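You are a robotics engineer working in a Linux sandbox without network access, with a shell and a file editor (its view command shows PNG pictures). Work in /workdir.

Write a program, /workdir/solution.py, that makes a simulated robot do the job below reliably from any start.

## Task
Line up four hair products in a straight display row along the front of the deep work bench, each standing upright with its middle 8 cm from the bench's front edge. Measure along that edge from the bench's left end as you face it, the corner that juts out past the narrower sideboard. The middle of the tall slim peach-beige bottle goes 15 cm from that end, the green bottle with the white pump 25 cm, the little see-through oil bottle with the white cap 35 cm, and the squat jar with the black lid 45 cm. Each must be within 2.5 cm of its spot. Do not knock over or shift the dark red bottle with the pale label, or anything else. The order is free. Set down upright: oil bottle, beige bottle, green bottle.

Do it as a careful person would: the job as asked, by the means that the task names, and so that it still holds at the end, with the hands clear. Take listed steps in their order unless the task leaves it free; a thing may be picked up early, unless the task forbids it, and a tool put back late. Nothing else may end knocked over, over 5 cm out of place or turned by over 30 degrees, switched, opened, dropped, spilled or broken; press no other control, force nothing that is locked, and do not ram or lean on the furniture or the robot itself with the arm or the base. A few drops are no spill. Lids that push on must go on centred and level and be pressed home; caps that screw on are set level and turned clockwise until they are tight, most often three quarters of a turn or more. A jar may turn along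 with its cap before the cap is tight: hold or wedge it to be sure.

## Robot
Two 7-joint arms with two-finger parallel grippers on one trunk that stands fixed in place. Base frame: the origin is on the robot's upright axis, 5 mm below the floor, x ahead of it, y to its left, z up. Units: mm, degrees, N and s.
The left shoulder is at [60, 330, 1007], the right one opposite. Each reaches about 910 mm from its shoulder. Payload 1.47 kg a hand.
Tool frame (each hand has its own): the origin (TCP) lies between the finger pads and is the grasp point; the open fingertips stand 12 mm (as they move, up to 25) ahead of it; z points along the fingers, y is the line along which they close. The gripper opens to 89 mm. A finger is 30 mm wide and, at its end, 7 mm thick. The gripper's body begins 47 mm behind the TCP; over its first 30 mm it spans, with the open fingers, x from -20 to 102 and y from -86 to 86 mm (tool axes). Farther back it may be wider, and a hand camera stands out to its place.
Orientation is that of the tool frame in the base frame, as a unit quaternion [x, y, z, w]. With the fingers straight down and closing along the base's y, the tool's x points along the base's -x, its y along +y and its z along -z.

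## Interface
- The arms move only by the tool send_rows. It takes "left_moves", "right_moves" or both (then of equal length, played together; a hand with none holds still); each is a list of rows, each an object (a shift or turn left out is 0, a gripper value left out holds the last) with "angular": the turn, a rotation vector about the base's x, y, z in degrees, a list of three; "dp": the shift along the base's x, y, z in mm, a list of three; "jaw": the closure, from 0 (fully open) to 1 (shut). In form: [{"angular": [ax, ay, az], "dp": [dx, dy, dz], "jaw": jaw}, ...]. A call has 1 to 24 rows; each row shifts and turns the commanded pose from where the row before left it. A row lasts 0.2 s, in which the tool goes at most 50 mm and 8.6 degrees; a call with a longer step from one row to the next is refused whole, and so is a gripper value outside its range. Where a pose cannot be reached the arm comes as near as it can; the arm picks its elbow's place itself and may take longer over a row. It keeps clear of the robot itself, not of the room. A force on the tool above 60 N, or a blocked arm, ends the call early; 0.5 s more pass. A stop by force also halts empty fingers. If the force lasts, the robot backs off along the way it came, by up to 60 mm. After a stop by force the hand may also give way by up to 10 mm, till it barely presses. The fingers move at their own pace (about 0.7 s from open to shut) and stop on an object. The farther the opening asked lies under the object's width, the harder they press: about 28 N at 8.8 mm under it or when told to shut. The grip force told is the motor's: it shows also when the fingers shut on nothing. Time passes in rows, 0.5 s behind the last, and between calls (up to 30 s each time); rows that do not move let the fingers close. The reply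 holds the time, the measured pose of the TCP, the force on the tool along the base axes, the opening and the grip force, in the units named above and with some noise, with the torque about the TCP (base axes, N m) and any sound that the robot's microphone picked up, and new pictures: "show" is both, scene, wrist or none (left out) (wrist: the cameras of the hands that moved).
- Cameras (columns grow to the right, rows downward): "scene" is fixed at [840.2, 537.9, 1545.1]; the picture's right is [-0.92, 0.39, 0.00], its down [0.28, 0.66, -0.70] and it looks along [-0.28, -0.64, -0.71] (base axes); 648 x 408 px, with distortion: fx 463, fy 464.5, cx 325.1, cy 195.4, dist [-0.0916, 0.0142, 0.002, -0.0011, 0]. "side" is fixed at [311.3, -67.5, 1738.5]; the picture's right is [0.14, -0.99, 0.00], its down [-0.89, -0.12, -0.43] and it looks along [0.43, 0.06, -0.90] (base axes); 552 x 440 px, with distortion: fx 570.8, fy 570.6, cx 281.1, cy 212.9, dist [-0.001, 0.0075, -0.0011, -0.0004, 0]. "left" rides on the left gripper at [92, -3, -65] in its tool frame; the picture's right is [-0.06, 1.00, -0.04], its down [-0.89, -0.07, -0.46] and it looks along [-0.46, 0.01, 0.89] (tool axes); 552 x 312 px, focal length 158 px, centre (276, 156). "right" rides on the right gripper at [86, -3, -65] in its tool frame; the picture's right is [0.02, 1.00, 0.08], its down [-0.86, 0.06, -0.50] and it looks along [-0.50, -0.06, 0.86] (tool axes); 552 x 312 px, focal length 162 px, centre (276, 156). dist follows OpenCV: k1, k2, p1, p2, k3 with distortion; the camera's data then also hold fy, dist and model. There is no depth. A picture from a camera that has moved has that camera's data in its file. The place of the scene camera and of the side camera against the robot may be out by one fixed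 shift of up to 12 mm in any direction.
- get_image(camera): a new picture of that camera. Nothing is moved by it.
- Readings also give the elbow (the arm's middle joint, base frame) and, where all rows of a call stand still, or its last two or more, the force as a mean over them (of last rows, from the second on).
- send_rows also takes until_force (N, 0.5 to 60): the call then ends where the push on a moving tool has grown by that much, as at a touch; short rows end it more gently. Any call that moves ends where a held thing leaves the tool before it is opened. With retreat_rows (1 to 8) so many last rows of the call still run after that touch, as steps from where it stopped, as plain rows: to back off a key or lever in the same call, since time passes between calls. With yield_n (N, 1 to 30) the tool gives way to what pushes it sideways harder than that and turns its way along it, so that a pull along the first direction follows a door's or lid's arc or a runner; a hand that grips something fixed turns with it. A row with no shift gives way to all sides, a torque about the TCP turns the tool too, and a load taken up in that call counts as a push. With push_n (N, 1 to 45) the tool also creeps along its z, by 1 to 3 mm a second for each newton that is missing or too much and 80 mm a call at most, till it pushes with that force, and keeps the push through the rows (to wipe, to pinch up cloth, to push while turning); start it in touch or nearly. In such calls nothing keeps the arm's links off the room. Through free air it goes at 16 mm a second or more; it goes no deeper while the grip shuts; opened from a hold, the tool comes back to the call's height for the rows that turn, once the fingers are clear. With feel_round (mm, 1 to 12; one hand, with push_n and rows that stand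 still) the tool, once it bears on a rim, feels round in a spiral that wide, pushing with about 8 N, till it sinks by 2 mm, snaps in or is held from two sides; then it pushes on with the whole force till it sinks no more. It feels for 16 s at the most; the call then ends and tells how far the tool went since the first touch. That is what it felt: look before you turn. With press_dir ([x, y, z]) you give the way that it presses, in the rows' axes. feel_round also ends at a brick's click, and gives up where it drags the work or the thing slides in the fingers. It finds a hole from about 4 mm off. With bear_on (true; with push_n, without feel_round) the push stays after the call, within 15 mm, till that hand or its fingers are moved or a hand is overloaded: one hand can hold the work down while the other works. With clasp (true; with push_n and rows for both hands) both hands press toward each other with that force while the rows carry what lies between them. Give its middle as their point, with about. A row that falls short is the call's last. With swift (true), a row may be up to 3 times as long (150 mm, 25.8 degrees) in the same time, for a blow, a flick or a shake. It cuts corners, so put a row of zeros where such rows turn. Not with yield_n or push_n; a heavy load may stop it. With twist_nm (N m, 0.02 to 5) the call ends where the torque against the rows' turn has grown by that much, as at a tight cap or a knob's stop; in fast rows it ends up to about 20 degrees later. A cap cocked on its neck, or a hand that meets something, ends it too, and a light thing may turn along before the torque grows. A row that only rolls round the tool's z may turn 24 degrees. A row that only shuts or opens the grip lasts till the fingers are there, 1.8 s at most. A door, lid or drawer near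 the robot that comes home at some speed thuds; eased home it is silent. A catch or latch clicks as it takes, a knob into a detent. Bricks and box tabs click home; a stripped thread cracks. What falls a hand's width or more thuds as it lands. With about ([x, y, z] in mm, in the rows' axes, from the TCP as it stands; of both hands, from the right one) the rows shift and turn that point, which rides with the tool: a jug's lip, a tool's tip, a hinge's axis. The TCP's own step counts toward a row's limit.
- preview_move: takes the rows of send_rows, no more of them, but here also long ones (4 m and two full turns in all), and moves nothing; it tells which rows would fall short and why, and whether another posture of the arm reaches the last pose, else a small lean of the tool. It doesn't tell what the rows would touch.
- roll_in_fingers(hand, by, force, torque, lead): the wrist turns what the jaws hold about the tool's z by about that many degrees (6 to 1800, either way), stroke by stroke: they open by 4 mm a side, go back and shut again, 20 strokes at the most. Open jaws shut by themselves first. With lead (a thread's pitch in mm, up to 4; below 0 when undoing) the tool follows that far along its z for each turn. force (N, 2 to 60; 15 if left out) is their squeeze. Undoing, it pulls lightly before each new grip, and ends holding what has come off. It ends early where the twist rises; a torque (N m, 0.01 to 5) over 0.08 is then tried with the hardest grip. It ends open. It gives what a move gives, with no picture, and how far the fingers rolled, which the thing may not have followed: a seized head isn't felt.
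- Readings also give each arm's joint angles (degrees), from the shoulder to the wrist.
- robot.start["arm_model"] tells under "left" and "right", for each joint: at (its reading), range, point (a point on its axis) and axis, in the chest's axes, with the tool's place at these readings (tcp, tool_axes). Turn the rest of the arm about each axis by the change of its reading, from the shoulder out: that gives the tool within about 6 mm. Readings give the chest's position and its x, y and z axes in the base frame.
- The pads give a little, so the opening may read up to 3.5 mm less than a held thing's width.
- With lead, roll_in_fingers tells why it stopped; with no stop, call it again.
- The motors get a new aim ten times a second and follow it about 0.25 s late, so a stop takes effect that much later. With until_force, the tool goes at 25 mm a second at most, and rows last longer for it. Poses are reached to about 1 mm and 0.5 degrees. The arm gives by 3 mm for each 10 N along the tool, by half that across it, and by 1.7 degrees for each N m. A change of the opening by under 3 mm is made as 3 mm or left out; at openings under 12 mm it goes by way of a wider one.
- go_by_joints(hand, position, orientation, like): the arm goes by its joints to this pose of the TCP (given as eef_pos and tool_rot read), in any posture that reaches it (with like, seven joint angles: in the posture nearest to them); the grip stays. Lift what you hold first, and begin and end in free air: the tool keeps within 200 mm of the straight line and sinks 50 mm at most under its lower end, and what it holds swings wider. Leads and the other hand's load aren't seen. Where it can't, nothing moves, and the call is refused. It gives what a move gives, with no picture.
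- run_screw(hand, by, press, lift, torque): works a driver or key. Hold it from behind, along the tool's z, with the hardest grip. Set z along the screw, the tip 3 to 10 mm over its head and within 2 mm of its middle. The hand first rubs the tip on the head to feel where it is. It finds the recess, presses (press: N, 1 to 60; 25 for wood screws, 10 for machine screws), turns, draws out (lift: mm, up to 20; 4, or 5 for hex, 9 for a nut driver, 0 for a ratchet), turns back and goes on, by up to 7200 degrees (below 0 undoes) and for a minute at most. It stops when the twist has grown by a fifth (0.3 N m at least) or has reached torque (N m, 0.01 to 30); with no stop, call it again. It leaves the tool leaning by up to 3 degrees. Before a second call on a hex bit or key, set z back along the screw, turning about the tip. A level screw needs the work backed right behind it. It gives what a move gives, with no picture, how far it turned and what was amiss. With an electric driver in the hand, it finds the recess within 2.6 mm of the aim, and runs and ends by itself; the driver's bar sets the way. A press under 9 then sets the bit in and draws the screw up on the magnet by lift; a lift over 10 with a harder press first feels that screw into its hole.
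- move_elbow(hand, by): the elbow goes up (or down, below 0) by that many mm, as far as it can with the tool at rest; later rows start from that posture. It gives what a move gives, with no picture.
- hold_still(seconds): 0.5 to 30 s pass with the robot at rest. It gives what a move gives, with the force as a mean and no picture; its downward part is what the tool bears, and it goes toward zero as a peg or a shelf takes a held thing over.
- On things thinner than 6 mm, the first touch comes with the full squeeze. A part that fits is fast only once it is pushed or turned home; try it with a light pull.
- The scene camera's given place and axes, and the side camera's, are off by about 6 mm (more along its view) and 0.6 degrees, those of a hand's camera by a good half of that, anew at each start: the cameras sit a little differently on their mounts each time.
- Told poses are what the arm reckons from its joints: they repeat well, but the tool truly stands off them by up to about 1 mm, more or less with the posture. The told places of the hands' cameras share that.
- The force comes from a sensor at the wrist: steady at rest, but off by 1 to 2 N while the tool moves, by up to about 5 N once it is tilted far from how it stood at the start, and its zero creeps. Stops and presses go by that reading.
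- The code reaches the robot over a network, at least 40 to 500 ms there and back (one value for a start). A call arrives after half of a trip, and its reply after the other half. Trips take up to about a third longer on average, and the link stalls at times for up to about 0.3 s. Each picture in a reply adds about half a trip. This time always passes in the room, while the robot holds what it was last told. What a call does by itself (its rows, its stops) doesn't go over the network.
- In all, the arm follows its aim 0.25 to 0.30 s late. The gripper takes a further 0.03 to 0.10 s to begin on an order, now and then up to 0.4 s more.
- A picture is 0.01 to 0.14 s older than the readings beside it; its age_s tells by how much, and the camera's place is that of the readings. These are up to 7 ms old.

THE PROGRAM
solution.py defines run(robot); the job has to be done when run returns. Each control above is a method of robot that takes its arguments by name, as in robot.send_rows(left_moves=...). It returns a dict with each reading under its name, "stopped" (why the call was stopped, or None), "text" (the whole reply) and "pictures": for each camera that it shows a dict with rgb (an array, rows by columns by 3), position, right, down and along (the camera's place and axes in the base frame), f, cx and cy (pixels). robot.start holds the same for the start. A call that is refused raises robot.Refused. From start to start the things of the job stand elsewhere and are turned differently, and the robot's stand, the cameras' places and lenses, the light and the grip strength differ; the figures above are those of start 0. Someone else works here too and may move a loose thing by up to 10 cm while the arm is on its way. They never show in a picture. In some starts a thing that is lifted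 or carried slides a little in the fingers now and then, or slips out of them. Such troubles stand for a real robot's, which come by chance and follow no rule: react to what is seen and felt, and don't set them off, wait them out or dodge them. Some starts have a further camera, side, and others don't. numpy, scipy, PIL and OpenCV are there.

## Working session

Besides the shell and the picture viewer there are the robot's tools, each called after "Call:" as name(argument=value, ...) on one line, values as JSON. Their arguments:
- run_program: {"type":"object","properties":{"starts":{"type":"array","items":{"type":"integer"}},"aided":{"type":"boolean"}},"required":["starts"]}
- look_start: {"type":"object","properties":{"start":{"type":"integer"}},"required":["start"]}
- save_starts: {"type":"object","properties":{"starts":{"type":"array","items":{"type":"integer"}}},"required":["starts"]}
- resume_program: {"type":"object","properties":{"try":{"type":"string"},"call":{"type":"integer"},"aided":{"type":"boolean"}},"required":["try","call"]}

Start 0 reads:
time: 0.0
left_eef_pos: [440.8, 140.9, 1057.3]
left_tool_rot: [0.0, 1.0, 0.0, 0.0]
left_force: [0.0, 0.0, 0.0]
left_wrist_torque: [0.0, 0.0, 0.0]
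left_finger_gap: 88.7
left_gripper_force: 0.0
left_joint angles: [47.5, -11.2, -19.1, 113.3, -3.7, 77.3, -150.4]
left_elbow: [67.0, 348.1, 1304.0]
right_eef_pos: [357.7, -159.3, 1125.5]
right_tool_rot: [0.0, 1.0, 0.0, 0.0]
right_force: [0.0, 0.0, 0.0]
right_wrist_torque: [0.0, 0.0, 0.0]
right_finger_gap: 88.7
right_gripper_force: 0.1
right_joint angles: [60.7, -27.6, -22.2, 114.6, -10.1, 91.1, -139.4]
right_elbow: [31.9, -420.0, 1289.0]
chest position: [-0.2, 0.1, 1007.0]
chest axes: [[1.0, -0.0001, 0.0], [0.0001, 1.0, 0.0], [0.0, 0.0, 1.0]]
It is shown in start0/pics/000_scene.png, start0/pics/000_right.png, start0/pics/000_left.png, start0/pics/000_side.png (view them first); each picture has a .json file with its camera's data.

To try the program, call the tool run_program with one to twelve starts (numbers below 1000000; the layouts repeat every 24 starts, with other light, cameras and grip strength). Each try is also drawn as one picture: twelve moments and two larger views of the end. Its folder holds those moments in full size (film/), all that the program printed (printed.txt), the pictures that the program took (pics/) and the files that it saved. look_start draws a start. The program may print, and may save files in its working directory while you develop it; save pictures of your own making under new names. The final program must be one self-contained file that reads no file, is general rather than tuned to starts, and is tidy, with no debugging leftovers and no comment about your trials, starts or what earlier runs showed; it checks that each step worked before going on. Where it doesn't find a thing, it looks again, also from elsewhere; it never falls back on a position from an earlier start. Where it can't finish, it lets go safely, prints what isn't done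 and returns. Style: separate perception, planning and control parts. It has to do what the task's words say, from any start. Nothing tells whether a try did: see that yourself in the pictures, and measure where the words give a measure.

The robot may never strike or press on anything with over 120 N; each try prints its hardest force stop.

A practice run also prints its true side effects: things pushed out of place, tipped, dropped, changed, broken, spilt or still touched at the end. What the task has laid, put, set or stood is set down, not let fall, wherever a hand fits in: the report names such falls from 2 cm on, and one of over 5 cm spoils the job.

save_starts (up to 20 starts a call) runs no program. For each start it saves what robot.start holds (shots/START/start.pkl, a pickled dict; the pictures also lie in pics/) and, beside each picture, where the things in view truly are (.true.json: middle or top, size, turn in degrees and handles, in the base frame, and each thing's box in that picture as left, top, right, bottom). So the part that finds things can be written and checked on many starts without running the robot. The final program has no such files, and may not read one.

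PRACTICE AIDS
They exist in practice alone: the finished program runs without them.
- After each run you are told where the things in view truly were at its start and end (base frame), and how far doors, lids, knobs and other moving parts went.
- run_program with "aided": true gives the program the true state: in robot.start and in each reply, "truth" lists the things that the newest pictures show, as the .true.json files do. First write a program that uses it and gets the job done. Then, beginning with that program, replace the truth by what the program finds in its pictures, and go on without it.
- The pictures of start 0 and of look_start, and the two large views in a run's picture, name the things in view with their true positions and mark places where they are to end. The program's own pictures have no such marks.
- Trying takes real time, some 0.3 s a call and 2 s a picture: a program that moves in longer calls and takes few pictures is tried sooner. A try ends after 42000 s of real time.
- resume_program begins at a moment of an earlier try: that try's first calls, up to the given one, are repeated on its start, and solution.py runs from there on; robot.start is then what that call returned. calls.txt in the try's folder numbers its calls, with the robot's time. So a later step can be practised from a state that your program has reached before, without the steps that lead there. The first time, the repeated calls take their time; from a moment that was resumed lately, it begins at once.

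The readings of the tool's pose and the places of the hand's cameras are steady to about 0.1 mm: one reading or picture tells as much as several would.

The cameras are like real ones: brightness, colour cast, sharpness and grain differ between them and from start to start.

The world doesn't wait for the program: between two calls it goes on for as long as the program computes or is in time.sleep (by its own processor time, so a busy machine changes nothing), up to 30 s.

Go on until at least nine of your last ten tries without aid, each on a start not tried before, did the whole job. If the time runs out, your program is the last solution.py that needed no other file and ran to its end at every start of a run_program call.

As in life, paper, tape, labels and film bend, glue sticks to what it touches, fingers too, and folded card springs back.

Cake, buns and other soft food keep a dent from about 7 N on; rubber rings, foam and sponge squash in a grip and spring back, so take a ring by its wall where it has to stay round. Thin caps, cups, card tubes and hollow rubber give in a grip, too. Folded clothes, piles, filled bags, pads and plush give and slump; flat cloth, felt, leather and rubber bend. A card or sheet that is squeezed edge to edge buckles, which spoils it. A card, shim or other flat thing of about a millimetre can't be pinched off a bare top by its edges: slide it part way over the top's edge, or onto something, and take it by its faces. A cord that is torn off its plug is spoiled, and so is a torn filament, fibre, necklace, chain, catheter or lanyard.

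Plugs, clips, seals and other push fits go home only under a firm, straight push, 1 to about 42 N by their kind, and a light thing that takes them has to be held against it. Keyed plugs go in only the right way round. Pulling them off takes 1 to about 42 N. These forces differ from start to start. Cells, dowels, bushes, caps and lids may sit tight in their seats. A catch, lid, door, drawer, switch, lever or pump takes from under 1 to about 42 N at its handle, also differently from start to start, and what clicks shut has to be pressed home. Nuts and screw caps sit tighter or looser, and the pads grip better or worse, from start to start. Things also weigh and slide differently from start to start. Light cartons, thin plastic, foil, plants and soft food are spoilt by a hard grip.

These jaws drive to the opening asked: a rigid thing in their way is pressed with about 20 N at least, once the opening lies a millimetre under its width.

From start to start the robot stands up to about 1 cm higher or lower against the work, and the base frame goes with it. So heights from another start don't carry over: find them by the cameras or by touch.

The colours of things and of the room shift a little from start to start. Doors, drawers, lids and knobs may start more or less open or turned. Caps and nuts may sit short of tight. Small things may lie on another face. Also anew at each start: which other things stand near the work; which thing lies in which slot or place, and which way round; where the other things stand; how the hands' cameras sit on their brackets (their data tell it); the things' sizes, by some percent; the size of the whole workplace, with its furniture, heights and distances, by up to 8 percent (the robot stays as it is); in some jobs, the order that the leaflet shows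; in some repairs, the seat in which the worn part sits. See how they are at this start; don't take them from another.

```bash
cd /workdir; ls -laR . | head -50; for f in start0/pics/*.json; do echo $f; cat $f; echo; done; nproc; free -g; python3 -V; pip list 2>/dev/null
```

```text
.:
total 16
drwxr-xr-x  4 agent agent 4096 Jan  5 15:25 .
drwxr-xr-x 22 root  root  4096 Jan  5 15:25 ..
drwxr-xr-x  2 agent agent 4096 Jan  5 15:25 pics
drwxr-xr-x  3 agent agent 4096 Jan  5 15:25 start0

./pics:
total 8
drwxr-xr-x 2 agent agent 4096 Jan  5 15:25 .
drwxr-xr-x 4 agent agent 4096 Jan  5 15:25 ..

./start0:
total 12
drwxr-xr-x 3 agent agent 4096 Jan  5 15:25 .
drwxr-xr-x 4 agent agent 4096 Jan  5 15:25 ..
drwxr-xr-x 2 agent agent 4096 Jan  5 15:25 pics

./start0/pics:
total 1276
drwxr-xr-x 2 agent agent   4096 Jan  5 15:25 .
drwxr-xr-x 3 agent agent   4096 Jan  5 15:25 ..
-rw-r--r-- 1 agent agent    194 Jan  1  1970 000_left.json
-rw-r--r-- 1 agent agent 278915 Jan  1  1970 000_left.png
-rw-r--r-- 1 agent agent    198 Jan  1  1970 000_right.json
-rw-r--r-- 1 agent agent 254347 Jan  1  1970 000_right.png
-rw-r--r-- 1 agent agent    272 Jan  1  1970 000_scene.json
-rw-r--r-- 1 agent agent 417658 Jan  1  1970 000_scene.png
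-rw-r--r-- 1 agent agent    275 Jan  1  1970 000_side.json
-rw-r--r-- 1 agent agent 321565 Jan  1  1970 000_side.png
start0/pics/000_left.json
{"position": [350.5, 137.9, 1124.0], "right": [0.054, 0.9977, 0.0408], "down": [0.8877, -0.0666, 0.4557], "along": [0.4574, 0.0116, -0.8892], "f": 157.8, "cx": 276.0, "cy": 156.0, "age_s": 0.03}
start0/pics/000_right.json
{"position": [272.5, -162.3, 1191.9], "right": [-0.0237, 0.9963, -0.0828], "down": [0.8649, 0.062, 0.4982], "along": [0.5014, -0.0597, -0.8632], "f": 162.1, "cx": 276.0, "cy": 156.0, "age_s": 0.049}
start0/pics/000_scene.json
{"position": [840.2, 537.9, 1545.1], "right": [-0.919, 0.3943, 0.0], "down": [0.2814, 0.656, -0.7004], "along": [-0.2761, -0.6436, -0.7138], "f": 463.0, "cx": 325.1, "cy": 195.4, "fy": 464.5, "dist": [-0.0916, 0.0142, 0.002, -0.0011, 0], "model": "radial", "age_s": 0.092}
start0/pics/000_side.json
{"position": [311.3, -67.5, 1738.5], "right": [0.1355, -0.9908, 0.0], "down": [-0.8947, -0.1223, -0.4295], "along": [0.4256, 0.0582, -0.9031], "f": 570.8, "cx": 281.1, "cy": 212.9, "fy": 570.6, "dist": [-0.001, 0.0075, -0.0011, -0.0004, 0], "model": "radial", "age_s": 0.088}
2
               total        used        free      shared  buff/cache   available
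Mem:               3           0           3           0           0           3
Swap:              0           0           0
Python 3.13.15
```

View /workdir/start0/pics/000_scene.png

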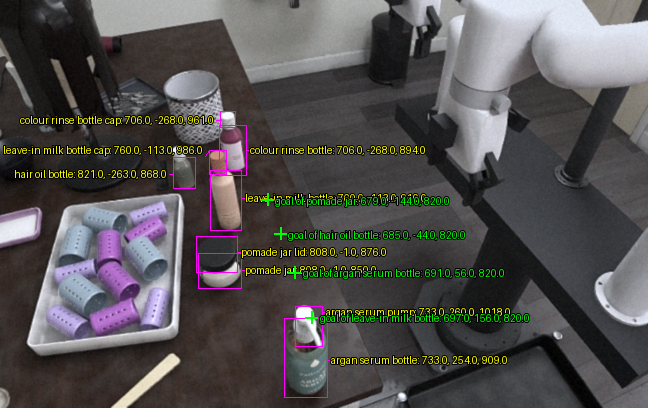

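View /workdir/start0/pics/000_side.png

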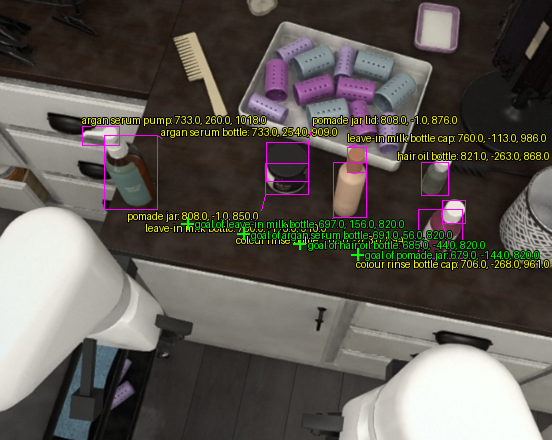

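View /workdir/start0/pics/000_left.png

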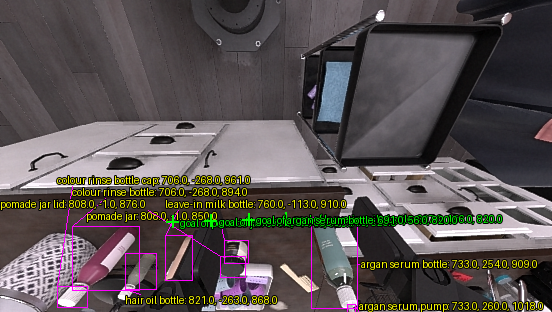

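View /workdir/start0/pics/000_right.png

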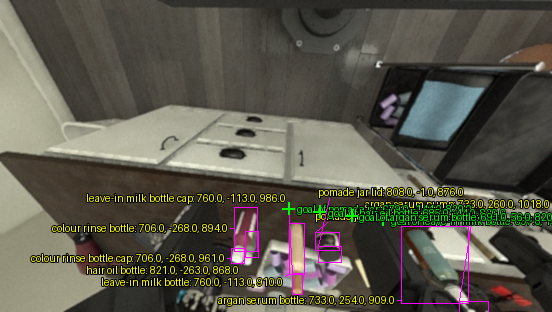

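Call:
save_starts(starts=[0,1,2,3,4,5,6,7,8,9,10,11,12,13,14,15,16,17,18,19])

```text
shots/0: start.pkl, pics/000_scene.true.json, pics/000_right.true.json, pics/000_left.true.json, pics/000_side.true.json
shots/1: start.pkl, pics/000_scene.true.json, pics/000_right.true.json, pics/000_left.true.json, pics/000_side.true.json
shots/2: start.pkl, pics/000_scene.true.json, pics/000_right.true.json, pics/000_left.true.json, pics/000_side.true.json
shots/3: start.pkl, pics/000_scene.true.json, pics/000_right.true.json, pics/000_left.true.json, pics/000_side.true.json
shots/4: start.pkl, pics/000_scene.true.json, pics/000_right.true.json, pics/000_left.true.json, pics/000_side.true.json
shots/5: start.pkl, pics/000_scene.true.json, pics/000_right.true.json, pics/000_left.true.json, pics/000_side.true.json
shots/6: start.pkl, pics/000_scene.true.json, pics/000_right.true.json, pics/000_left.true.json, pics/000_side.true.json
shots/7: start.pkl, pics/000_scene.true.json, pics/000_right.true.json, pics/000_left.true.json, pics/000_side.true.json
shots/8: start.pkl, pics/000_scene.true.json, pics/000_right.true.json, pics/000_left.true.json, pics/000_side.true.json
shots/9: start.pkl, pics/000_scene.true.json, pics/000_right.true.json, pics/000_left.true.json, pics/000_side.true.json
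shots/10: start.pkl, pics/000_scene.true.json, pics/000_right.true.json, pics/000_left.true.json, pics/000_side.true.json
shots/11: start.pkl, pics/000_scene.true.json, pics/000_right.true.json, pics/000_left.true.json, pics/000_side.true.json
shots/12: start.pkl, pics/000_scene.true.json, pics/000_right.true.json, pics/000_left.true.json, pics/000_side.true.json
shots/13: start.pkl, pics/000_scene.true.json, pics/000_right.true.json, pics/000_left.true.json, pics/000_side.true.json
shots/14: start.pkl, pics/000_scene.true.json, pics/000_right.true.json, pics/000_left.true.json, pics/000_side.true.json
shots/15: start.pkl, pics/000_scene.true.json, pics/000_right.true.json, pics/000_left.true.json, pics/000_side.true.json
shots/16: start.pkl, pics/000_scene.true.json, pics/000_right.true.json, pics/000_left.true.json, pics/000_side.true.json
shots/17: start.pkl, pics/000_scene.true.json, pics/000_right.true.json, pics/000_left.true.json, pics/000_side.true.json
shots/18: start.pkl, pics/000_scene.true.json, pics/000_right.true.json, pics/000_left.true.json, pics/000_side.true.json
shots/19: start.pkl, pics/000_scene.true.json, pics/000_right.true.json, pics/000_left.true.json, pics/000_side.true.json
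```

Call:
save_starts(starts=[20,21,22,23,24,25,26,27,28,29,30,31,32,33,34,35,36,37,38,39])

```text
shots/20: start.pkl, pics/000_scene.true.json, pics/000_right.true.json, pics/000_left.true.json, pics/000_side.true.json
shots/21: start.pkl, pics/000_scene.true.json, pics/000_right.true.json, pics/000_left.true.json, pics/000_side.true.json
shots/22: start.pkl, pics/000_scene.true.json, pics/000_right.true.json, pics/000_left.true.json, pics/000_side.true.json
shots/23: start.pkl, pics/000_scene.true.json, pics/000_right.true.json, pics/000_left.true.json, pics/000_side.true.json
shots/24: start.pkl, pics/000_scene.true.json, pics/000_right.true.json, pics/000_left.true.json, pics/000_side.true.json
shots/25: start.pkl, pics/000_scene.true.json, pics/000_right.true.json, pics/000_left.true.json, pics/000_side.true.json
shots/26: start.pkl, pics/000_scene.true.json, pics/000_right.true.json, pics/000_left.true.json, pics/000_side.true.json
shots/27: start.pkl, pics/000_scene.true.json, pics/000_right.true.json, pics/000_left.true.json, pics/000_side.true.json
shots/28: start.pkl, pics/000_scene.true.json, pics/000_right.true.json, pics/000_left.true.json, pics/000_side.true.json
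shots/29: start.pkl, pics/000_scene.true.json, pics/000_right.true.json, pics/000_left.true.json, pics/000_side.true.json
shots/30: start.pkl, pics/000_scene.true.json, pics/000_right.true.json, pics/000_left.true.json, pics/000_side.true.json
shots/31: start.pkl, pics/000_scene.true.json, pics/000_right.true.json, pics/000_left.true.json, pics/000_side.true.json
shots/32: start.pkl, pics/000_scene.true.json, pics/000_right.true.json, pics/000_left.true.json, pics/000_side.true.json
shots/33: start.pkl, pics/000_scene.true.json, pics/000_right.true.json, pics/000_left.true.json, pics/000_side.true.json
shots/34: start.pkl, pics/000_scene.true.json, pics/000_right.true.json, pics/000_left.true.json, pics/000_side.true.json
shots/35: start.pkl, pics/000_scene.true.json, pics/000_right.true.json, pics/000_left.true.json, pics/000_side.true.json
shots/36: start.pkl, pics/000_scene.true.json, pics/000_right.true.json, pics/000_left.true.json, pics/000_side.true.json
shots/37: start.pkl, pics/000_scene.true.json, pics/000_right.true.json, pics/000_left.true.json, pics/000_side.true.json
shots/38: start.pkl, pics/000_scene.true.json, pics/000_right.true.json, pics/000_left.true.json, pics/000_side.true.json
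shots/39: start.pkl, pics/000_scene.true.json, pics/000_right.true.json, pics/000_left.true.json, pics/000_side.true.json
```

```bash
cd /workdir; ls shots/0 shots/0/pics; cat shots/0/pics/000_scene.true.json; echo; cat shots/0/pics/000_side.true.json; python3 -c "
import pickle
s=pickle.load(open('shots/0/start.pkl','rb'))
for k,v in s.items():
    if k=='pictures':
        for c,p in v.items(): print(c,{a:(b if a!='rgb' else b.shape) for a,b in p.items()})
    else: print(k,repr(v))
"; python3 -c "
import cv2,scipy,numpy,PIL;print(cv2.__version__,scipy.__version__,numpy.__version__)
import importlib
for m in ['torch','sklearn','matplotlib','numba','skimage','jax','mujoco']:
    try: importlib.import_module(m); print(m,'ok')
    except Exception as e: print(m,'no')
"; which gcc g++ cc clang; lscpu | head -30
```

```text
shots/0:
pics
start.pkl

shots/0/pics:
000_left.json
000_left.png
000_left.true.json
000_right.json
000_right.png
000_right.true.json
000_scene.json
000_scene.png
000_scene.true.json
000_side.json
000_side.png
000_side.true.json
{"time_s": 0.0, "things": [{"name": "pomade jar", "centre": [808.0, -1.0, 850.0], "size": [76.0, 76.0, 60.0], "yaw": -3.0, "tilt": 0, "foot_top_z": [820.0, 880.0], "box": [198, 253, 241, 288]}, {"name": "work bench top", "top": [984.0, -402.0, 820.0], "size": [760.0, 1320.0], "yaw": -3.0}, {"name": "hair oil bottle", "centre": [821.0, -263.0, 868.0], "size": [36.0, 36.0, 96.0], "yaw": 2.0, "tilt": 0, "foot_top_z": [820.0, 916.0], "box": [173, 157, 195, 188]}, {"name": "leave-in milk bottle", "centre": [760.0, -113.0, 910.0], "size": [43.0, 43.0, 180.0], "yaw": 173.0, "tilt": 0, "foot_top_z": [820.0, 1000.0], "box": [210, 170, 241, 230]}, {"name": "argan serum bottle", "centre": [733.0, 254.0, 909.0], "size": [59.0, 59.0, 178.0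], "yaw": -176.0, "tilt": 0, "foot_top_z": [820.0, 998.0], "box": [284, 318, 327, 397]}, {"name": "colour rinse bottle", "centre": [706.0, -268.0, 894.0], "size": [48.0, 48.0, 148.0], "yaw": 83.0, "tilt": 0, "foot_top_z": [820.0, 968.0], "box": [219, 125, 246, 175]}, {"name": "argan serum pump", "centre": [733.0, 260.0, 1018.0], "handles": [[733.0, 254.0, 1026.0]], "moves": "slides", "axis": [0.0, 0.0, -1.0], "now": -0.0, "shut_open": [0.0, 13.0], "box": [295, 306, 322, 346]}, {"name": "colour rinse bottle cap", "centre": [706.0, -268.0, 961.0], "size": [28.0, 28.0, 22.0], "yaw": 83.0, "tilt": 0, "foot_top_z": [950.0, 972.0], "box": [220, 111, 235, 127]}, {"name": "leave-in milk bottle cap", "centre": [760.0, -113.0, 986.0], "size": [25.0, 25.0, 36.0], "yaw": 173.0, "tilt": 0, "foot_top_z": [968.0, 1004.0], "box": [209, 150, 226, 174]}, {"name": "pomade jar lid", "centre": [808.0, -1.0, 876.0], "size": [70.0, 70.0, 15.0], "yaw": -3.0, "tilt": 0, "foot_top_z": [869.0, 884.0], "box": [196, 236, 237, 272]}]}
{"time_s": 0.0, "things": [{"name": "pomade jar", "centre": [808.0, -1.0, 850.0], "size": [76.0, 76.0, 60.0], "yaw": -3.0, "tilt": 0, "foot_top_z": [820.0, 880.0], "box": [265, 163, 308, 194]}, {"name": "work bench top", "top": [984.0, -402.0, 820.0], "size": [760.0, 1320.0], "yaw": -3.0}, {"name": "hair oil bottle", "centre": [821.0, -263.0, 868.0], "size": [36.0, 36.0, 96.0], "yaw": 2.0, "tilt": 0, "foot_top_z": [820.0, 916.0], "box": [421, 162, 448, 195]}, {"name": "leave-in milk bottle", "centre": [760.0, -113.0, 910.0], "size": [43.0, 43.0, 180.0], "yaw": 173.0, "tilt": 0, "foot_top_z": [820.0, 1000.0], "box": [333, 162, 366, 217]}, {"name": "argan serum bottle", "centre": [733.0, 254.0, 909.0], "size": [59.0, 59.0, 178.0], "yaw": -176.0, "tilt": 0, "foot_top_z": [820.0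, 998.0], "box": [104, 135, 157, 209]}, {"name": "colour rinse bottle", "centre": [706.0, -268.0, 894.0], "size": [48.0, 48.0, 148.0], "yaw": 83.0, "tilt": 0, "foot_top_z": [820.0, 968.0], "box": [418, 209, 462, 258]}, {"name": "argan serum pump", "centre": [733.0, 260.0, 1018.0], "handles": [[733.0, 254.0, 1026.0]], "moves": "slides", "axis": [0.0, 0.0, -1.0], "now": -0.0, "shut_open": [0.0, 13.0], "box": [82, 126, 119, 145]}, {"name": "colour rinse bottle cap", "centre": [706.0, -268.0, 961.0], "size": [28.0, 28.0, 22.0], "yaw": 83.0, "tilt": 0, "foot_top_z": [950.0, 972.0], "box": [442, 200, 465, 223]}, {"name": "leave-in milk bottle cap", "centre": [760.0, -113.0, 986.0], "size": [25.0, 25.0, 36.0], "yaw": 173.0, "tilt": 0, "foot_top_z": [968.0, 1004.0], "box": [347, 147, 366, 172]}, {"name": "pomade jar lid", "centre": [808.0, -1.0, 876.0], "size": [70.0, 70.0, 15.0], "yaw": -3.0, "tilt": 0, "foot_top_z": [869.0, 884.0], "box": [266, 142, 308, 181]}]}stopped None
text 'time: 0.0\nleft_eef_pos: [440.8, 140.9, 1057.3]\nleft_tool_rot: [0.0, 1.0, 0.0, 0.0]\nleft_force: [0.0, 0.0, 0.0]\nleft_wrist_torque: [0.0, 0.0, 0.0]\nleft_finger_gap: 88.7\nleft_gripper_force: 0.0\nleft_joint angles: [47.5, -11.2, -19.1, 113.3, -3.7, 77.3, -150.4]\nleft_elbow: [67.0, 348.1, 1304.0]\nright_eef_pos: [357.7, -159.3, 1125.5]\nright_tool_rot: [0.0, 1.0, 0.0, 0.0]\nright_force: [0.0, 0.0, 0.0]\nright_wrist_torque: [0.0, 0.0, 0.0]\nright_finger_gap: 88.7\nright_gripper_force: 0.1\nright_joint angles: [60.7, -27.6, -22.2, 114.6, -10.1, 91.1, -139.4]\nright_elbow: [31.9, -420.0, 1289.0]\nchest position: [-0.2, 0.1, 1007.0]\nchest axes: [[1.0, -0.0001, 0.0], [0.0001, 1.0, 0.0], [0.0, 0.0, 1.0]]'
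time 0.0
left_eef_pos [440.8, 140.9, 1057.3]
left_tool_rot [0.0, 1.0, 0.0, 0.0]
left_force [0.0, 0.0, 0.0]
left_wrist_torque [0.0, 0.0, 0.0]
left_finger_gap 88.7
left_gripper_force 0.0
left_joint angles [47.5, -11.2, -19.1, 113.3, -3.7, 77.3, -150.4]
left_elbow [67.0, 348.1, 1304.0]
right_eef_pos [357.7, -159.3, 1125.5]
right_tool_rot [0.0, 1.0, 0.0, 0.0]
right_force [0.0, 0.0, 0.0]
right_wrist_torque [0.0, 0.0, 0.0]
right_finger_gap 88.7
right_gripper_force 0.1
right_joint angles [60.7, -27.6, -22.2, 114.6, -10.1, 91.1, -139.4]
right_elbow [31.9, -420.0, 1289.0]
chest position [-0.2, 0.1, 1007.0]
chest axes [[1.0, -0.0001, 0.0], [0.0001, 1.0, 0.0], [0.0, 0.0, 1.0]]
scene {'position': array([ 840.2,  537.9, 1545.1]), 'right': array([-0.919 ,  0.3943,  0.    ]), 'down': array([ 0.2814,  0.656 , -0.7004]), 'along': array([-0.2761, -0.6436, -0.7138]), 'f': 463.0, 'cx': 325.1, 'cy': 195.4, 'fy': 464.5, 'dist': array([-0.0916,  0.0142,  0.002 , -0.0011,  0.    ]), 'model': 'radial', 'age_s': 0.092, 'rgb': (408, 648, 3)}
right {'position': array([ 272.5, -162.3, 1191.9]), 'right': array([-0.0237,  0.9963, -0.0828]), 'down': array([0.8649, 0.062 , 0.4982]), 'along': array([ 0.5014, -0.0597, -0.8632]), 'f': 162.1, 'cx': 276.0, 'cy': 156.0, 'age_s': 0.049, 'rgb': (312, 552, 3)}
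left {'position': array([ 350.5,  137.9, 1124. ]), 'right': array([0.054 , 0.9977, 0.0408]), 'down': array([ 0.8877, -0.0666,  0.4557]), 'along': array([ 0.4574,  0.0116, -0.8892]), 'f': 157.8, 'cx': 276.0, 'cy': 156.0, 'age_s': 0.03, 'rgb': (312, 552, 3)}
side {'position': array([ 311.3,  -67.5, 1738.5]), 'right': array([ 0.1355, -0.9908,  0.    ]), 'down': array([-0.8947, -0.1223, -0.4295]), 'along': array([ 0.4256,  0.0582, -0.9031]), 'f': 570.8, 'cx': 281.1, 'cy': 212.9, 'fy': 570.6, 'dist': array([-0.001 ,  0.0075, -0.0011, -0.0004,  0.    ]), 'model': 'radial', 'age_s': 0.088, 'rgb': (440, 552, 3)}
arm_model {'left': {'at': [47.54, -11.18, -19.08, 113.31, -3.73, 77.34, -150.39], 'range': [[-175.0, 175.0], [-116.0, 118.0], [-175.0, 175.0], [-3.0, 181.0], [-175.0, 175.0], [-95.0, 178.0], [-175.0, 175.0]], 'point': [[60.0, 330.0, 0.0], [60.0, 330.0, 0.0], [21.7, 371.9, 287.4], [67.2, 347.6, 297.1], [374.9, 178.4, 297.2], [374.9, 178.4, 297.2], [440.9, 140.9, 200.1]], 'axis': [[0.0, 0.0, -1.0], [0.7377, 0.6751, 0.0], [0.1308, -0.143, -0.981], [0.4807, 0.8746, -0.0633], [-0.8481, 0.4821, 0.22], [0.4942, 0.8694, 0.0001], [0.0007, -0.0005, 1.0]], 'slides': [False, False, False, False, False, False, False], 'tcp': [440.8, 141.0, 50.3], 'tool_axes': [[-1.0, 0.0, 0.0007], [0.0, 1.0, 0.0005], [-0.0007, 0.0005, -1.0]]}, 'right': {'at': [60.7, -27.56, -22.22, 114.65, -10.1, 91.08, -139.41], 'range': [[-175.0, 175.0], [-116.0, 118.0], [-175.0, 175.0], [-3.0, 181.0], [-175.0, 175.0], [-95.0, 178.0], [-175.0, 175.0]], 'point': [[60.0, -330.0, 0.0], [60.0, -330.0, 0.0], [-6.3, -448.2, 259.8], [32.1, -420.3, 282.2], [299.8, -208.8, 365.2], [299.8, -208.8, 365.2], [357.6, -159.3, 268.3]], 'axis': [[0.0, 0.0, 1.0], [-0.8721, 0.4894, 0.0], [-0.2264, -0.4034, 0.8866], [-0.6433, 0.7454,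 0.1749], [0.7592, 0.6506, 0.0195], [-0.6507, 0.7593, -0.0004], [0.0008, 0.0001, -1.0]], 'slides': [False, False, False, False, False, False, False], 'tcp': [357.7, -159.3, 118.5], 'tool_axes': [[-1.0, -0.0001, -0.0008], [-0.0001, 1.0, 0.0001], [0.0008, 0.0001, -1.0]]}}
4.12.0 1.16.1 2.3.5
torch no
sklearn no
matplotlib no
numba no
skimage no
jax no
mujoco okwhich: no gcc in (/usr/local/sbin:/usr/local/bin:/usr/sbin:/usr/bin:/sbin:/bin)
which: no g++ in (/usr/local/sbin:/usr/local/bin:/usr/sbin:/usr/bin:/sbin:/bin)
which: no cc in (/usr/local/sbin:/usr/local/bin:/usr/sbin:/usr/bin:/sbin:/bin)
which: no clang in (/usr/local/sbin:/usr/local/bin:/usr/sbin:/usr/bin:/sbin:/bin)
bash: lscpu: command not found
```

```bash
cd /workdir; mkdir -p dev; cat > dev/common.py <<'E'
import json,pickle,numpy as np,glob,os
def truth(s):
    d={}
    for f in glob.glob(f'/workdir/shots/{s}/pics/*.true.json'):
        for t in json.load(open(f))['things']: d[t['name']]=t
    return d
def start(s): return pickle.load(open(f'/workdir/shots/{s}/start.pkl','rb'))
def bench(t):
    b=t['work bench top']; y=np.radians(b['yaw']); ex=np.array([np.cos(y),np.sin(y)]); ey=np.array([-np.sin(y),np.cos(y)])
    c=np.array(b['top'][:2])-ex*b['size'][0]/2+ey*b['size'][1]/2
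    return c,-ey,ex,b['top'][2]
E
cd dev; python3 -c "
from common import *
for s in range(40):
    t=truth(s); st=start(s)
    c,u,v,z=bench(t)
    print(s,'corner',c.round(),z,t['work bench top']['yaw'],t['work bench top']['size'],'L',st['left_eef_pos'],'R',st['right_eef_pos'],st['pictures']['scene']['position'],st['pictures'].get('side',{}).get('position'))
    o=''
    for n in ['leave-in milk bottle','argan serum bottle','hair oil bottle','pomade jar','colour rinse bottle']:
        if n in t:
            p=np.array(t[n]['centre'][:2])-c
            o+=f\"  {n[:5]} ({p@u:.0f},{p@v:.0f}) {t[n]['size'][0]:.0f}x{t[n]['size'][2]:.0f} y{t[n]['yaw']:.0f} t{t[n]['tilt']}\"
    print('    ',o, [n for n in t if n.split()[0] not in ('leave-in','argan','hair','pomade','colour','work')])
"
python3 -c "
from common import *
import cv2
for cam in ['scene','side']:
  for k in range(4):
    ims=[cv2.putText(cv2.resize(start(s)['pictures'][cam]['rgb'][:,:,::-1],(648,408) if cam=='scene' else (552,440)),str(s),(10,30),0,1,(0,255,255),2) for s in range(6*k,6*k+6)]
    cv2.imwrite(f'm_{cam}{k}.png',np.vstack([np.hstack(ims[:3]),np.hstack(ims[3:])]))
"
```

```text
0 corner [639. 277.] 820.0 -3.0 [760.0, 1320.0] L [440.8, 140.9, 1057.3] R [357.7, -159.3, 1125.5] [ 840.2  537.9 1545.1] [ 311.3  -67.5 1738.5]
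       leave (383,141) 43x180 y173 t0  argan (18,95) 59x178 y-176 t0  hair  (530,210) 36x96 y2 t0  pomad (269,183) 76x60 y-3 t0  colou (541,95) 48x148 y83 t0 []
1 corner [580. 339.] 805.0 0.0 [760.0, 1320.0] L [359.7, 153.8, 1099.1] R [382.6, -83.3, 1078.3] [ 888.2 -571.9 1493.3] [ 677.2   87.1 1757.9]
       leave (186,101) 43x180 y170 t0  argan (166,192) 59x178 y-12 t0  hair  (493,113) 36x96 y126 t0  pomad (269,183) 76x60 y0 t0  colou (638,52) 48x148 y-125 t0 []
2 corner [614. 224.] 824.0 -6.0 [760.0, 1320.0] L [376.5, 108.2, 1104.1] R [344.8, -185.0, 1164.6] [  70.1 -632.1 1487.9] [ 800.4 -357.7 1818.1]
       leave (190,66) 43x180 y-4 t0  argan (5,191) 59x178 y-172 t0  hair  (684,104) 36x96 y126 t0  pomad (270,179) 76x60 y-6 t0  colou (495,94) 48x148 y-8 t0 []
3 corner [638. 300.] 803.0 -3.0 [748.0, 1299.0] L [351.0, 173.5, 1145.9] R [368.3, -132.4, 1125.2] [ 842.7 -693.6 1437.2] [ 476.1 -342.  1743.9]
       leave (210,55) 42x177 y-135 t0  argan (172,194) 58x175 y169 t0  hair  (595,152) 35x95 y-1 t0  pomad (266,175) 75x59 y-3 t0  colou (585,56) 47x146 y-127 t0 []
4 corner [609. 296.] 817.0 -5.0 [760.0, 1320.0] L [448.1, 204.7, 1067.7] R [358.4, -158.9, 1109.8] [ 852.3 -713.4 1406.7] [ 652.6  134.1 1763.9]
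       leave (417,153) 43x180 y-137 t0  argan (116,141) 59x178 y23 t0  hair  (569,135) 36x96 y36 t0  pomad (271,178) 76x60 y-5 t0  colou (664,56) 48x148 y-112 t0 []
5 corner [600. 280.] 812.0 -2.0 [760.0, 1320.0] L [363.5, 145.2, 1155.1] R [355.8, -163.2, 1148.8] [ 591.6  630.9 1466.9] [ 833.9  159.4 1764.9]
       leave (263,73) 43x180 y-5 t0  argan (30,9) 59x178 y42 t0  hair  (536,326) 36x96 y83 t0  pomad (271,178) 76x60 y-2 t0  colou (588,74) 48x148 y65 t0 []
6 corner [614. 296.] 805.0 -5.0 [760.0, 1320.0] L [365.7, 139.9, 1142.4] R [403.5, -226.6, 1078.9] [ 743.7  912.5 1726.7] [ 803.5  -51.7 1817.5]
       leave (373,164) 43x180 y127 t0  argan (30,225) 59x178 y-121 t0  hair  (630,188) 36x96 y-5 t0  pomad (269,181) 76x60 y-5 t0  colou (502,65) 48x148 y-155 t0 []
7 corner [593. 302.] 797.0 -2.0 [747.0, 1297.0] L [370.2, 128.3, 1106.6] R [370.9, -124.9, 1123.3] [ 757.2 -685.  1487.7] [ 881.9  217.9 2115.8]
       leave (231,88) 42x177 y96 t0  argan (26,204) 58x175 y5 t0  hair  (645,83) 35x94 y-139 t0  pomad (266,175) 75x59 y-2 t0  colou (580,41) 47x145 y5 t0 []
8 corner [591. 333.] 815.0 3.0 [760.0, 1320.0] L [357.2, 160.9, 1144.7] R [435.7, -155.3, 1060.2] [ 906.  -534.7 1530.1] [ 749.    11.1 1769.3]
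       leave (178,113) 43x180 y106 t0  argan (205,11) 59x178 y174 t0  hair  (621,61) 36x96 y128 t0  pomad (269,181) 76x60 y3 t0  colou (542,95) 48x148 y4 t0 []
9 corner [592. 234.] 822.0 -4.0 [760.0, 1320.0] L [369.4, 129.8, 1090.9] R [344.8, -185.1, 1157.8] [ 653.4 -640.6 1551.1] [ 696.5  -49.2 1818.1]
       leave (219,47) 43x180 y146 t0  argan (6,225) 59x178 y-92 t0  hair  (542,205) 36x96 y147 t0  pomad (269,182) 76x60 y-4 t0  colou (524,101) 48x148 y179 t0 []
10 corner [622. 215.] 813.0 -7.0 [760.0, 1320.0] L [434.2, 158.6, 1051.0] R [388.4, -251.2, 1077.3] [ 688.9  558.8 1501.6] [ 823.    13.3 1814.3]
       leave (225,86) 43x180 y-14 t0  argan (28,244) 59x178 y-90 t0  hair  (622,87) 36x96 y54 t0  pomad (270,180) 76x60 y-7 t0  colou (642,13) 48x148 y4 t0 []
11 corner [ 612. -263.] 821.0 -47.0 [760.0, 1320.0] L [390.0, -33.6, 1066.6] R [359.8, -530.0, 1087.4] [  303.9 -1246.   1915.4] [ 637.4 -305.7 1809.6]
       leave (197,76) 43x180 y-142 t0  argan (88,214) 59x178 y75 t0  hair  (493,142) 36x96 y170 t0  pomad (271,180) 76x60 y-47 t0  colou (580,91) 48x148 y-173 t0 ['small hair roller', 'large hair roller', 'left nape hair section', 'left back hair section', 'left crown hair section']
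12 corner [ 657. -116.] 805.0 -40.0 [748.0, 1299.0] L [389.4, -34.2, 1051.9] R [417.2, -486.4, 1068.1] [1017.4 -288.4 1520. ] [ 667.2 -211.5 2088.8]
       leave (371,151) 42x177 y-132 t0  argan (65,129) 58x175 y72 t0  hair  (519,190) 35x94 y-18 t0  pomad (266,176) 75x59 y-40 t0  colou (494,36) 47x146 y-76 t0 ['left nape hair section', 'left back hair section', 'left crown hair section', 'patterned tin', 'centre crown hair section', 'rat-tail comb']
13 corner [ 630. -138.] 824.0 -39.0 [760.0, 1320.0] L [319.3, -28.1, 1147.7] R [320.7, -450.5, 1142.0] [ 731.5  266.8 1508.4] [ 638.3 -481.5 1809.4]
       leave (136,200) 43x180 y73 t0  argan (20,182) 59x178 y-8 t0  hair  (566,132) 36x96 y70 t0  pomad (270,180) 76x60 y-39 t0  colou (554,53) 48x148 y-31 t0 ['left nape hair section', 'centre crown hair section', 'small hair roller', 'left crown hair section', 'left back hair section', 'patterned tin']
14 corner [661. 283.] 801.0 1.0 [748.0, 1299.0] L [431.7, 167.0, 1057.5] R [351.3, -173.0, 1146.0] [ 408.5 -494.  1648.9] [ 487.1  106.  1783.9]
       leave (347,155) 42x177 y-88 t0  argan (107,218) 58x175 y84 t0  hair  (585,122) 35x94 y-180 t0  pomad (264,179) 75x59 y1 t0  colou (532,44) 47x146 y38 t0 []
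15 corner [568. 318.] 820.0 4.0 [760.0, 1320.0] L [364.9, 142.0, 1083.8] R [356.3, -162.1, 1157.0] [ 498.9 -668.8 1521.6] [ 684.3 -127.  1796.1]
       leave (364,207) 43x180 y-5 t0  argan (171,154) 59x178 y41 t0  hair  (657,72) 36x96 y-149 t0  pomad (272,178) 76x60 y4 t0  colou (547,78) 48x148 y55 t0 []
16 corner [617. 290.] 820.0 -1.0 [760.0, 1320.0] L [366.3, 139.0, 1121.3] R [364.1, -143.8, 1164.4] [ 609.3 -735.7 1398.6] [ 498.1 -233.7 1766.4]
       leave (466,203) 43x180 y-121 t0  argan (90,148) 59x178 y-81 t0  hair  (615,144) 36x96 y-33 t0  pomad (268,183) 76x60 y-1 t0  colou (510,6) 48x148 y-94 t0 []
17 corner [576. 340.] 825.0 0.0 [760.0, 1320.0] L [360.2, 153.4, 1091.0] R [372.2, -120.0, 1129.5] [ 928.9 -656.3 1474.8] [ 648.2   48.4 1819.9]
       leave (441,176) 43x180 y96 t0  argan (164,210) 59x178 y150 t0  hair  (693,187) 36x96 y113 t0  pomad (270,179) 76x60 y0 t0  colou (593,54) 48x148 y-101 t0 []
18 corner [615. 340.] 812.0 0.0 [760.0, 1320.0] L [412.1, 211.1, 1097.8] R [378.7, -101.5, 1115.7] [ 990.6  329.8 1664.6] [ 668.9 -150.1 2148.9]
       leave (414,163) 43x180 y150 t0  argan (19,173) 59x178 y-115 t0  hair  (566,166) 36x96 y-63 t0  pomad (270,180) 76x60 y0 t0  colou (568,67) 48x148 y-109 t0 []
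19 corner [630. 289.] 824.0 -5.0 [760.0, 1320.0] L [418.6, 197.0, 1071.1] R [366.7, -137.8, 1078.3] [ 793.6  652.5 1468.5] [ 861.7  118.  1789.4]
       leave (382,141) 43x180 y50 t0  argan (40,222) 59x178 y43 t0  hair  (543,210) 36x96 y168 t0  pomad (269,183) 76x60 y-5 t0  colou (562,57) 48x148 y-55 t0 ['patterned tin']
20 corner [672. 303.] 825.0 -3.0 [760.0, 1320.0] L [358.0, 158.8, 1102.1] R [373.2, -120.3, 1073.2] [ 352.2  480.9 1603.3] [ 871.3 -206.4 1775.2]
       leave (350,144) 43x180 y61 t0  argan (42,111) 59x178 y-118 t0  hair  (647,32) 36x96 y140 t0  pomad (270,179) 76x60 y-3 t0  colou (532,53) 48x148 y-146 t0 []
21 corner [610. 325.] 811.0 0.0 [760.0, 1320.0] L [421.7, 190.8, 1048.3] R [424.2, -185.2, 1047.9] [1228.2  316.2 1564.2] [ 661.3  244.  1845.8]
       leave (512,177) 43x180 y-68 t0  argan (3,204) 59x178 y-128 t0  hair  (660,144) 36x96 y9 t0  pomad (269,183) 76x60 y0 t0  colou (730,21) 48x148 y-156 t0 []
22 corner [597. 325.] 809.0 3.0 [760.0, 1320.0] L [349.1, 176.8, 1145.1] R [433.1, -163.5, 1062.3] [ 686.2  556.4 1516.8] [ 694.7  -76.2 1798.4]
       leave (379,191) 43x180 y3 t0  argan (91,130) 59x178 y-8 t0  hair  (565,93) 36x96 y-64 t0  pomad (269,182) 76x60 y3 t0  colou (673,86) 48x148 y-98 t0 []
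23 corner [ 658. -106.] 809.0 -38.0 [760.0, 1320.0] L [462.9, -5.8, 1097.6] R [343.7, -514.3, 1149.5] [ 990.2 -289.4 1620.3] [ 403.6 -440.6 1821.2]
       leave (227,53) 43x180 y-154 t0  argan (40,158) 59x178 y3 t0  hair  (651,174) 36x96 y129 t0  pomad (269,180) 76x60 y-38 t0  colou (524,100) 48x148 y88 t0 ['left nape hair section', 'centre crown hair section', 'left crown hair section', 'left back hair section', 'right nape hair section']
24 corner [639. 277.] 820.0 -3.0 [760.0, 1320.0] L [354.1, 167.4, 1096.8] R [346.6, -182.2, 1110.2] [1086.2  718.9 1764.6] [ 582.1  -96.2 1802.1]
       leave (383,141) 43x180 y173 t0  argan (18,95) 59x178 y-176 t0  hair  (529,210) 36x96 y2 t0  pomad (269,183) 76x60 y-3 t0  colou (541,95) 48x148 y83 t0 []
25 corner [580. 339.] 805.0 0.0 [760.0, 1320.0] L [422.3, 189.2, 1125.4] R [371.8, -123.0, 1115.9] [ 789.8 -599.  1511. ] [ 469.3   59.9 1754.5]
       leave (186,101) 43x180 y170 t0  argan (166,192) 59x178 y-12 t0  hair  (493,113) 36x96 y126 t0  pomad (269,183) 76x60 y0 t0  colou (638,52) 48x148 y-125 t0 []
26 corner [614. 224.] 824.0 -6.0 [760.0, 1320.0] L [376.5, 105.5, 1120.8] R [350.3, -175.0, 1165.2] [ 493.2 -740.8 1607.2] [ 929.5 -154.9 1807.9]
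       leave (190,66) 43x180 y-4 t0  argan (5,191) 59x178 y-172 t0  hair  (684,104) 36x96 y126 t0  pomad (270,179) 76x60 y-6 t0  colou (495,94) 48x148 y-8 t0 []
27 corner [638. 300.] 803.0 -3.0 [748.0, 1299.0] L [372.2, 121.3, 1092.3] R [422.5, -189.0, 1083.6] [1039.3 -839.6 1673.8] [ 835.9  -73.7 1725.3]
       leave (210,55) 42x177 y-135 t0  argan (172,194) 58x175 y169 t0  hair  (595,152) 35x95 y-1 t0  pomad (266,175) 75x59 y-3 t0  colou (585,56) 47x146 y-127 t0 []
28 corner [609. 296.] 817.0 -5.0 [760.0, 1320.0] L [368.4, 132.2, 1132.3] R [424.4, -184.8, 1072.9] [ 717.8  587.8 1398.8] [ 762.3  -55.  1778.8]
       leave (417,153) 43x180 y-137 t0  argan (115,141) 59x178 y23 t0  hair  (569,135) 36x96 y36 t0  pomad (271,178) 76x60 y-5 t0  colou (663,56) 48x148 y-112 t0 []
29 corner [600. 280.] 812.0 -2.0 [760.0, 1320.0] L [408.5, 216.7, 1069.1] R [372.1, -124.3, 1130.4] [ 482.6 -890.7 1740.7] [ 890.5  -43.5 1767.5]
       leave (263,73) 43x180 y-5 t0  argan (30,9) 59x178 y42 t0  hair  (536,326) 36x96 y83 t0  pomad (271,178) 76x60 y-2 t0  colou (588,74) 48x148 y65 t0 []
30 corner [614. 296.] 805.0 -5.0 [760.0, 1320.0] L [423.1, 188.2, 1121.3] R [369.3, -128.9, 1108.9] [1041.5  927.4 1562.8] [ 871.6  138.3 1777.1]
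       leave (373,164) 43x180 y127 t0  argan (30,225) 59x178 y-121 t0  hair  (630,188) 36x96 y-5 t0  pomad (269,181) 76x60 y-5 t0  colou (502,65) 48x148 y-155 t0 []
31 corner [593. 302.] 797.0 -2.0 [747.0, 1297.0] L [422.4, 189.4, 1128.8] R [445.0, -123.8, 1035.0] [ 185.4 -842.3 1740.4] [ 513.4 -119.8 1812.2]
       leave (231,88) 42x177 y96 t0  argan (26,204) 58x175 y5 t0  hair  (645,83) 35x94 y-139 t0  pomad (266,175) 75x59 y-2 t0  colou (580,41) 47x145 y5 t0 []
32 corner [591. 333.] 815.0 3.0 [760.0, 1320.0] L [403.0, 227.5, 1094.2] R [377.9, -101.6, 1095.0] [ 856.  -602.9 1474.9] [ 898.6   -6.5 1723.8]
       leave (179,113) 43x180 y106 t0  argan (205,11) 59x178 y174 t0  hair  (621,61) 36x96 y127 t0  pomad (269,181) 76x60 y3 t0  colou (542,95) 48x148 y4 t0 []
33 corner [592. 234.] 822.0 -4.0 [760.0, 1320.0] L [435.5, 156.4, 1064.4] R [424.8, -260.7, 1119.3] [ 645.7 -617.  1567. ] [ 834.6   68.5 2138.4]
       leave (219,47) 43x180 y146 t0  argan (6,225) 59x178 y-92 t0  hair  (542,205) 36x96 y147 t0  pomad (269,182) 76x60 y-4 t0  colou (524,101) 48x148 y179 t0 ['patterned tin']
34 corner [622. 215.] 813.0 -7.0 [760.0, 1320.0] L [378.4, 100.6, 1082.7] R [416.9, -202.2, 1093.1] [ 136.5 -852.8 1835.5] [ 886.9   77.9 1788.4]
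       leave (225,86) 43x180 y-14 t0  argan (28,244) 59x178 y-90 t0  hair  (622,87) 36x96 y54 t0  pomad (270,180) 76x60 y-7 t0  colou (642,13) 48x148 y4 t0 []
35 corner [ 612. -263.] 821.0 -47.0 [760.0, 1320.0] L [319.2, -26.2, 1156.5] R [392.3, -506.7, 1061.0] [-416.2 -374.9 1467. ] [ 482.7 -517.6 2228.1]
       leave (197,76) 43x180 y-142 t0  argan (88,214) 59x178 y75 t0  hair  (493,142) 36x96 y170 t0  pomad (271,180) 76x60 y-47 t0  colou (580,91) 48x148 y-173 t0 ['small hair roller', 'large hair roller', 'medium hair roller']
36 corner [ 656. -116.] 805.0 -40.0 [748.0, 1299.0] L [317.8, -42.1, 1146.8] R [350.9, -536.3, 1104.2] [1014.   -76.7 1476.8] [ 510.3 -242.6 1774.9]
       leave (370,151) 42x177 y-132 t0  argan (65,130) 58x175 y72 t0  hair  (518,191) 35x94 y-18 t0  pomad (265,177) 75x59 y-40 t0  colou (494,36) 47x146 y-76 t0 ['left nape hair section', 'patterned tin', 'centre crown hair section', 'left crown hair section', 'left back hair section', 'right nape hair section', 'rat-tail comb']
37 corner [ 630. -138.] 824.0 -39.0 [760.0, 1320.0] L [389.0, -44.3, 1072.8] R [408.9, -458.8, 1060.9] [ 805.4  189.7 1506.7] [ 542.  -507.1 1811.7]
       leave (136,200) 43x180 y73 t0  argan (20,182) 59x178 y-8 t0  hair  (566,132) 36x96 y70 t0  pomad (270,180) 76x60 y-39 t0  colou (554,53) 48x148 y-31 t0 ['small hair roller', 'medium hair roller', 'large hair roller', 'left nape hair section', 'left back hair section']
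38 corner [661. 283.] 801.0 1.0 [748.0, 1299.0] L [414.0, 207.2, 1081.2] R [356.1, -163.0, 1123.9] [ 291.6 -805.9 1819. ] [ 705.5   51.  1801.2]
       leave (347,155) 42x177 y-88 t0  argan (107,218) 58x175 y84 t0  hair  (585,122) 35x94 y-180 t0  pomad (264,179) 75x59 y1 t0  colou (532,44) 47x146 y38 t0 []
39 corner [568. 318.] 820.0 4.0 [760.0, 1320.0] L [420.5, 191.9, 1140.0] R [357.8, -159.5, 1159.4] [  499.8 -1012.5  1650. ] [ 754.1  122.9 1762.8]
       leave (364,207) 43x180 y-5 t0  argan (171,154) 59x178 y41 t0  hair  (657,72) 36x96 y-149 t0  pomad (272,178) 76x60 y4 t0  colou (547,78) 48x148 y55 t0 []
```

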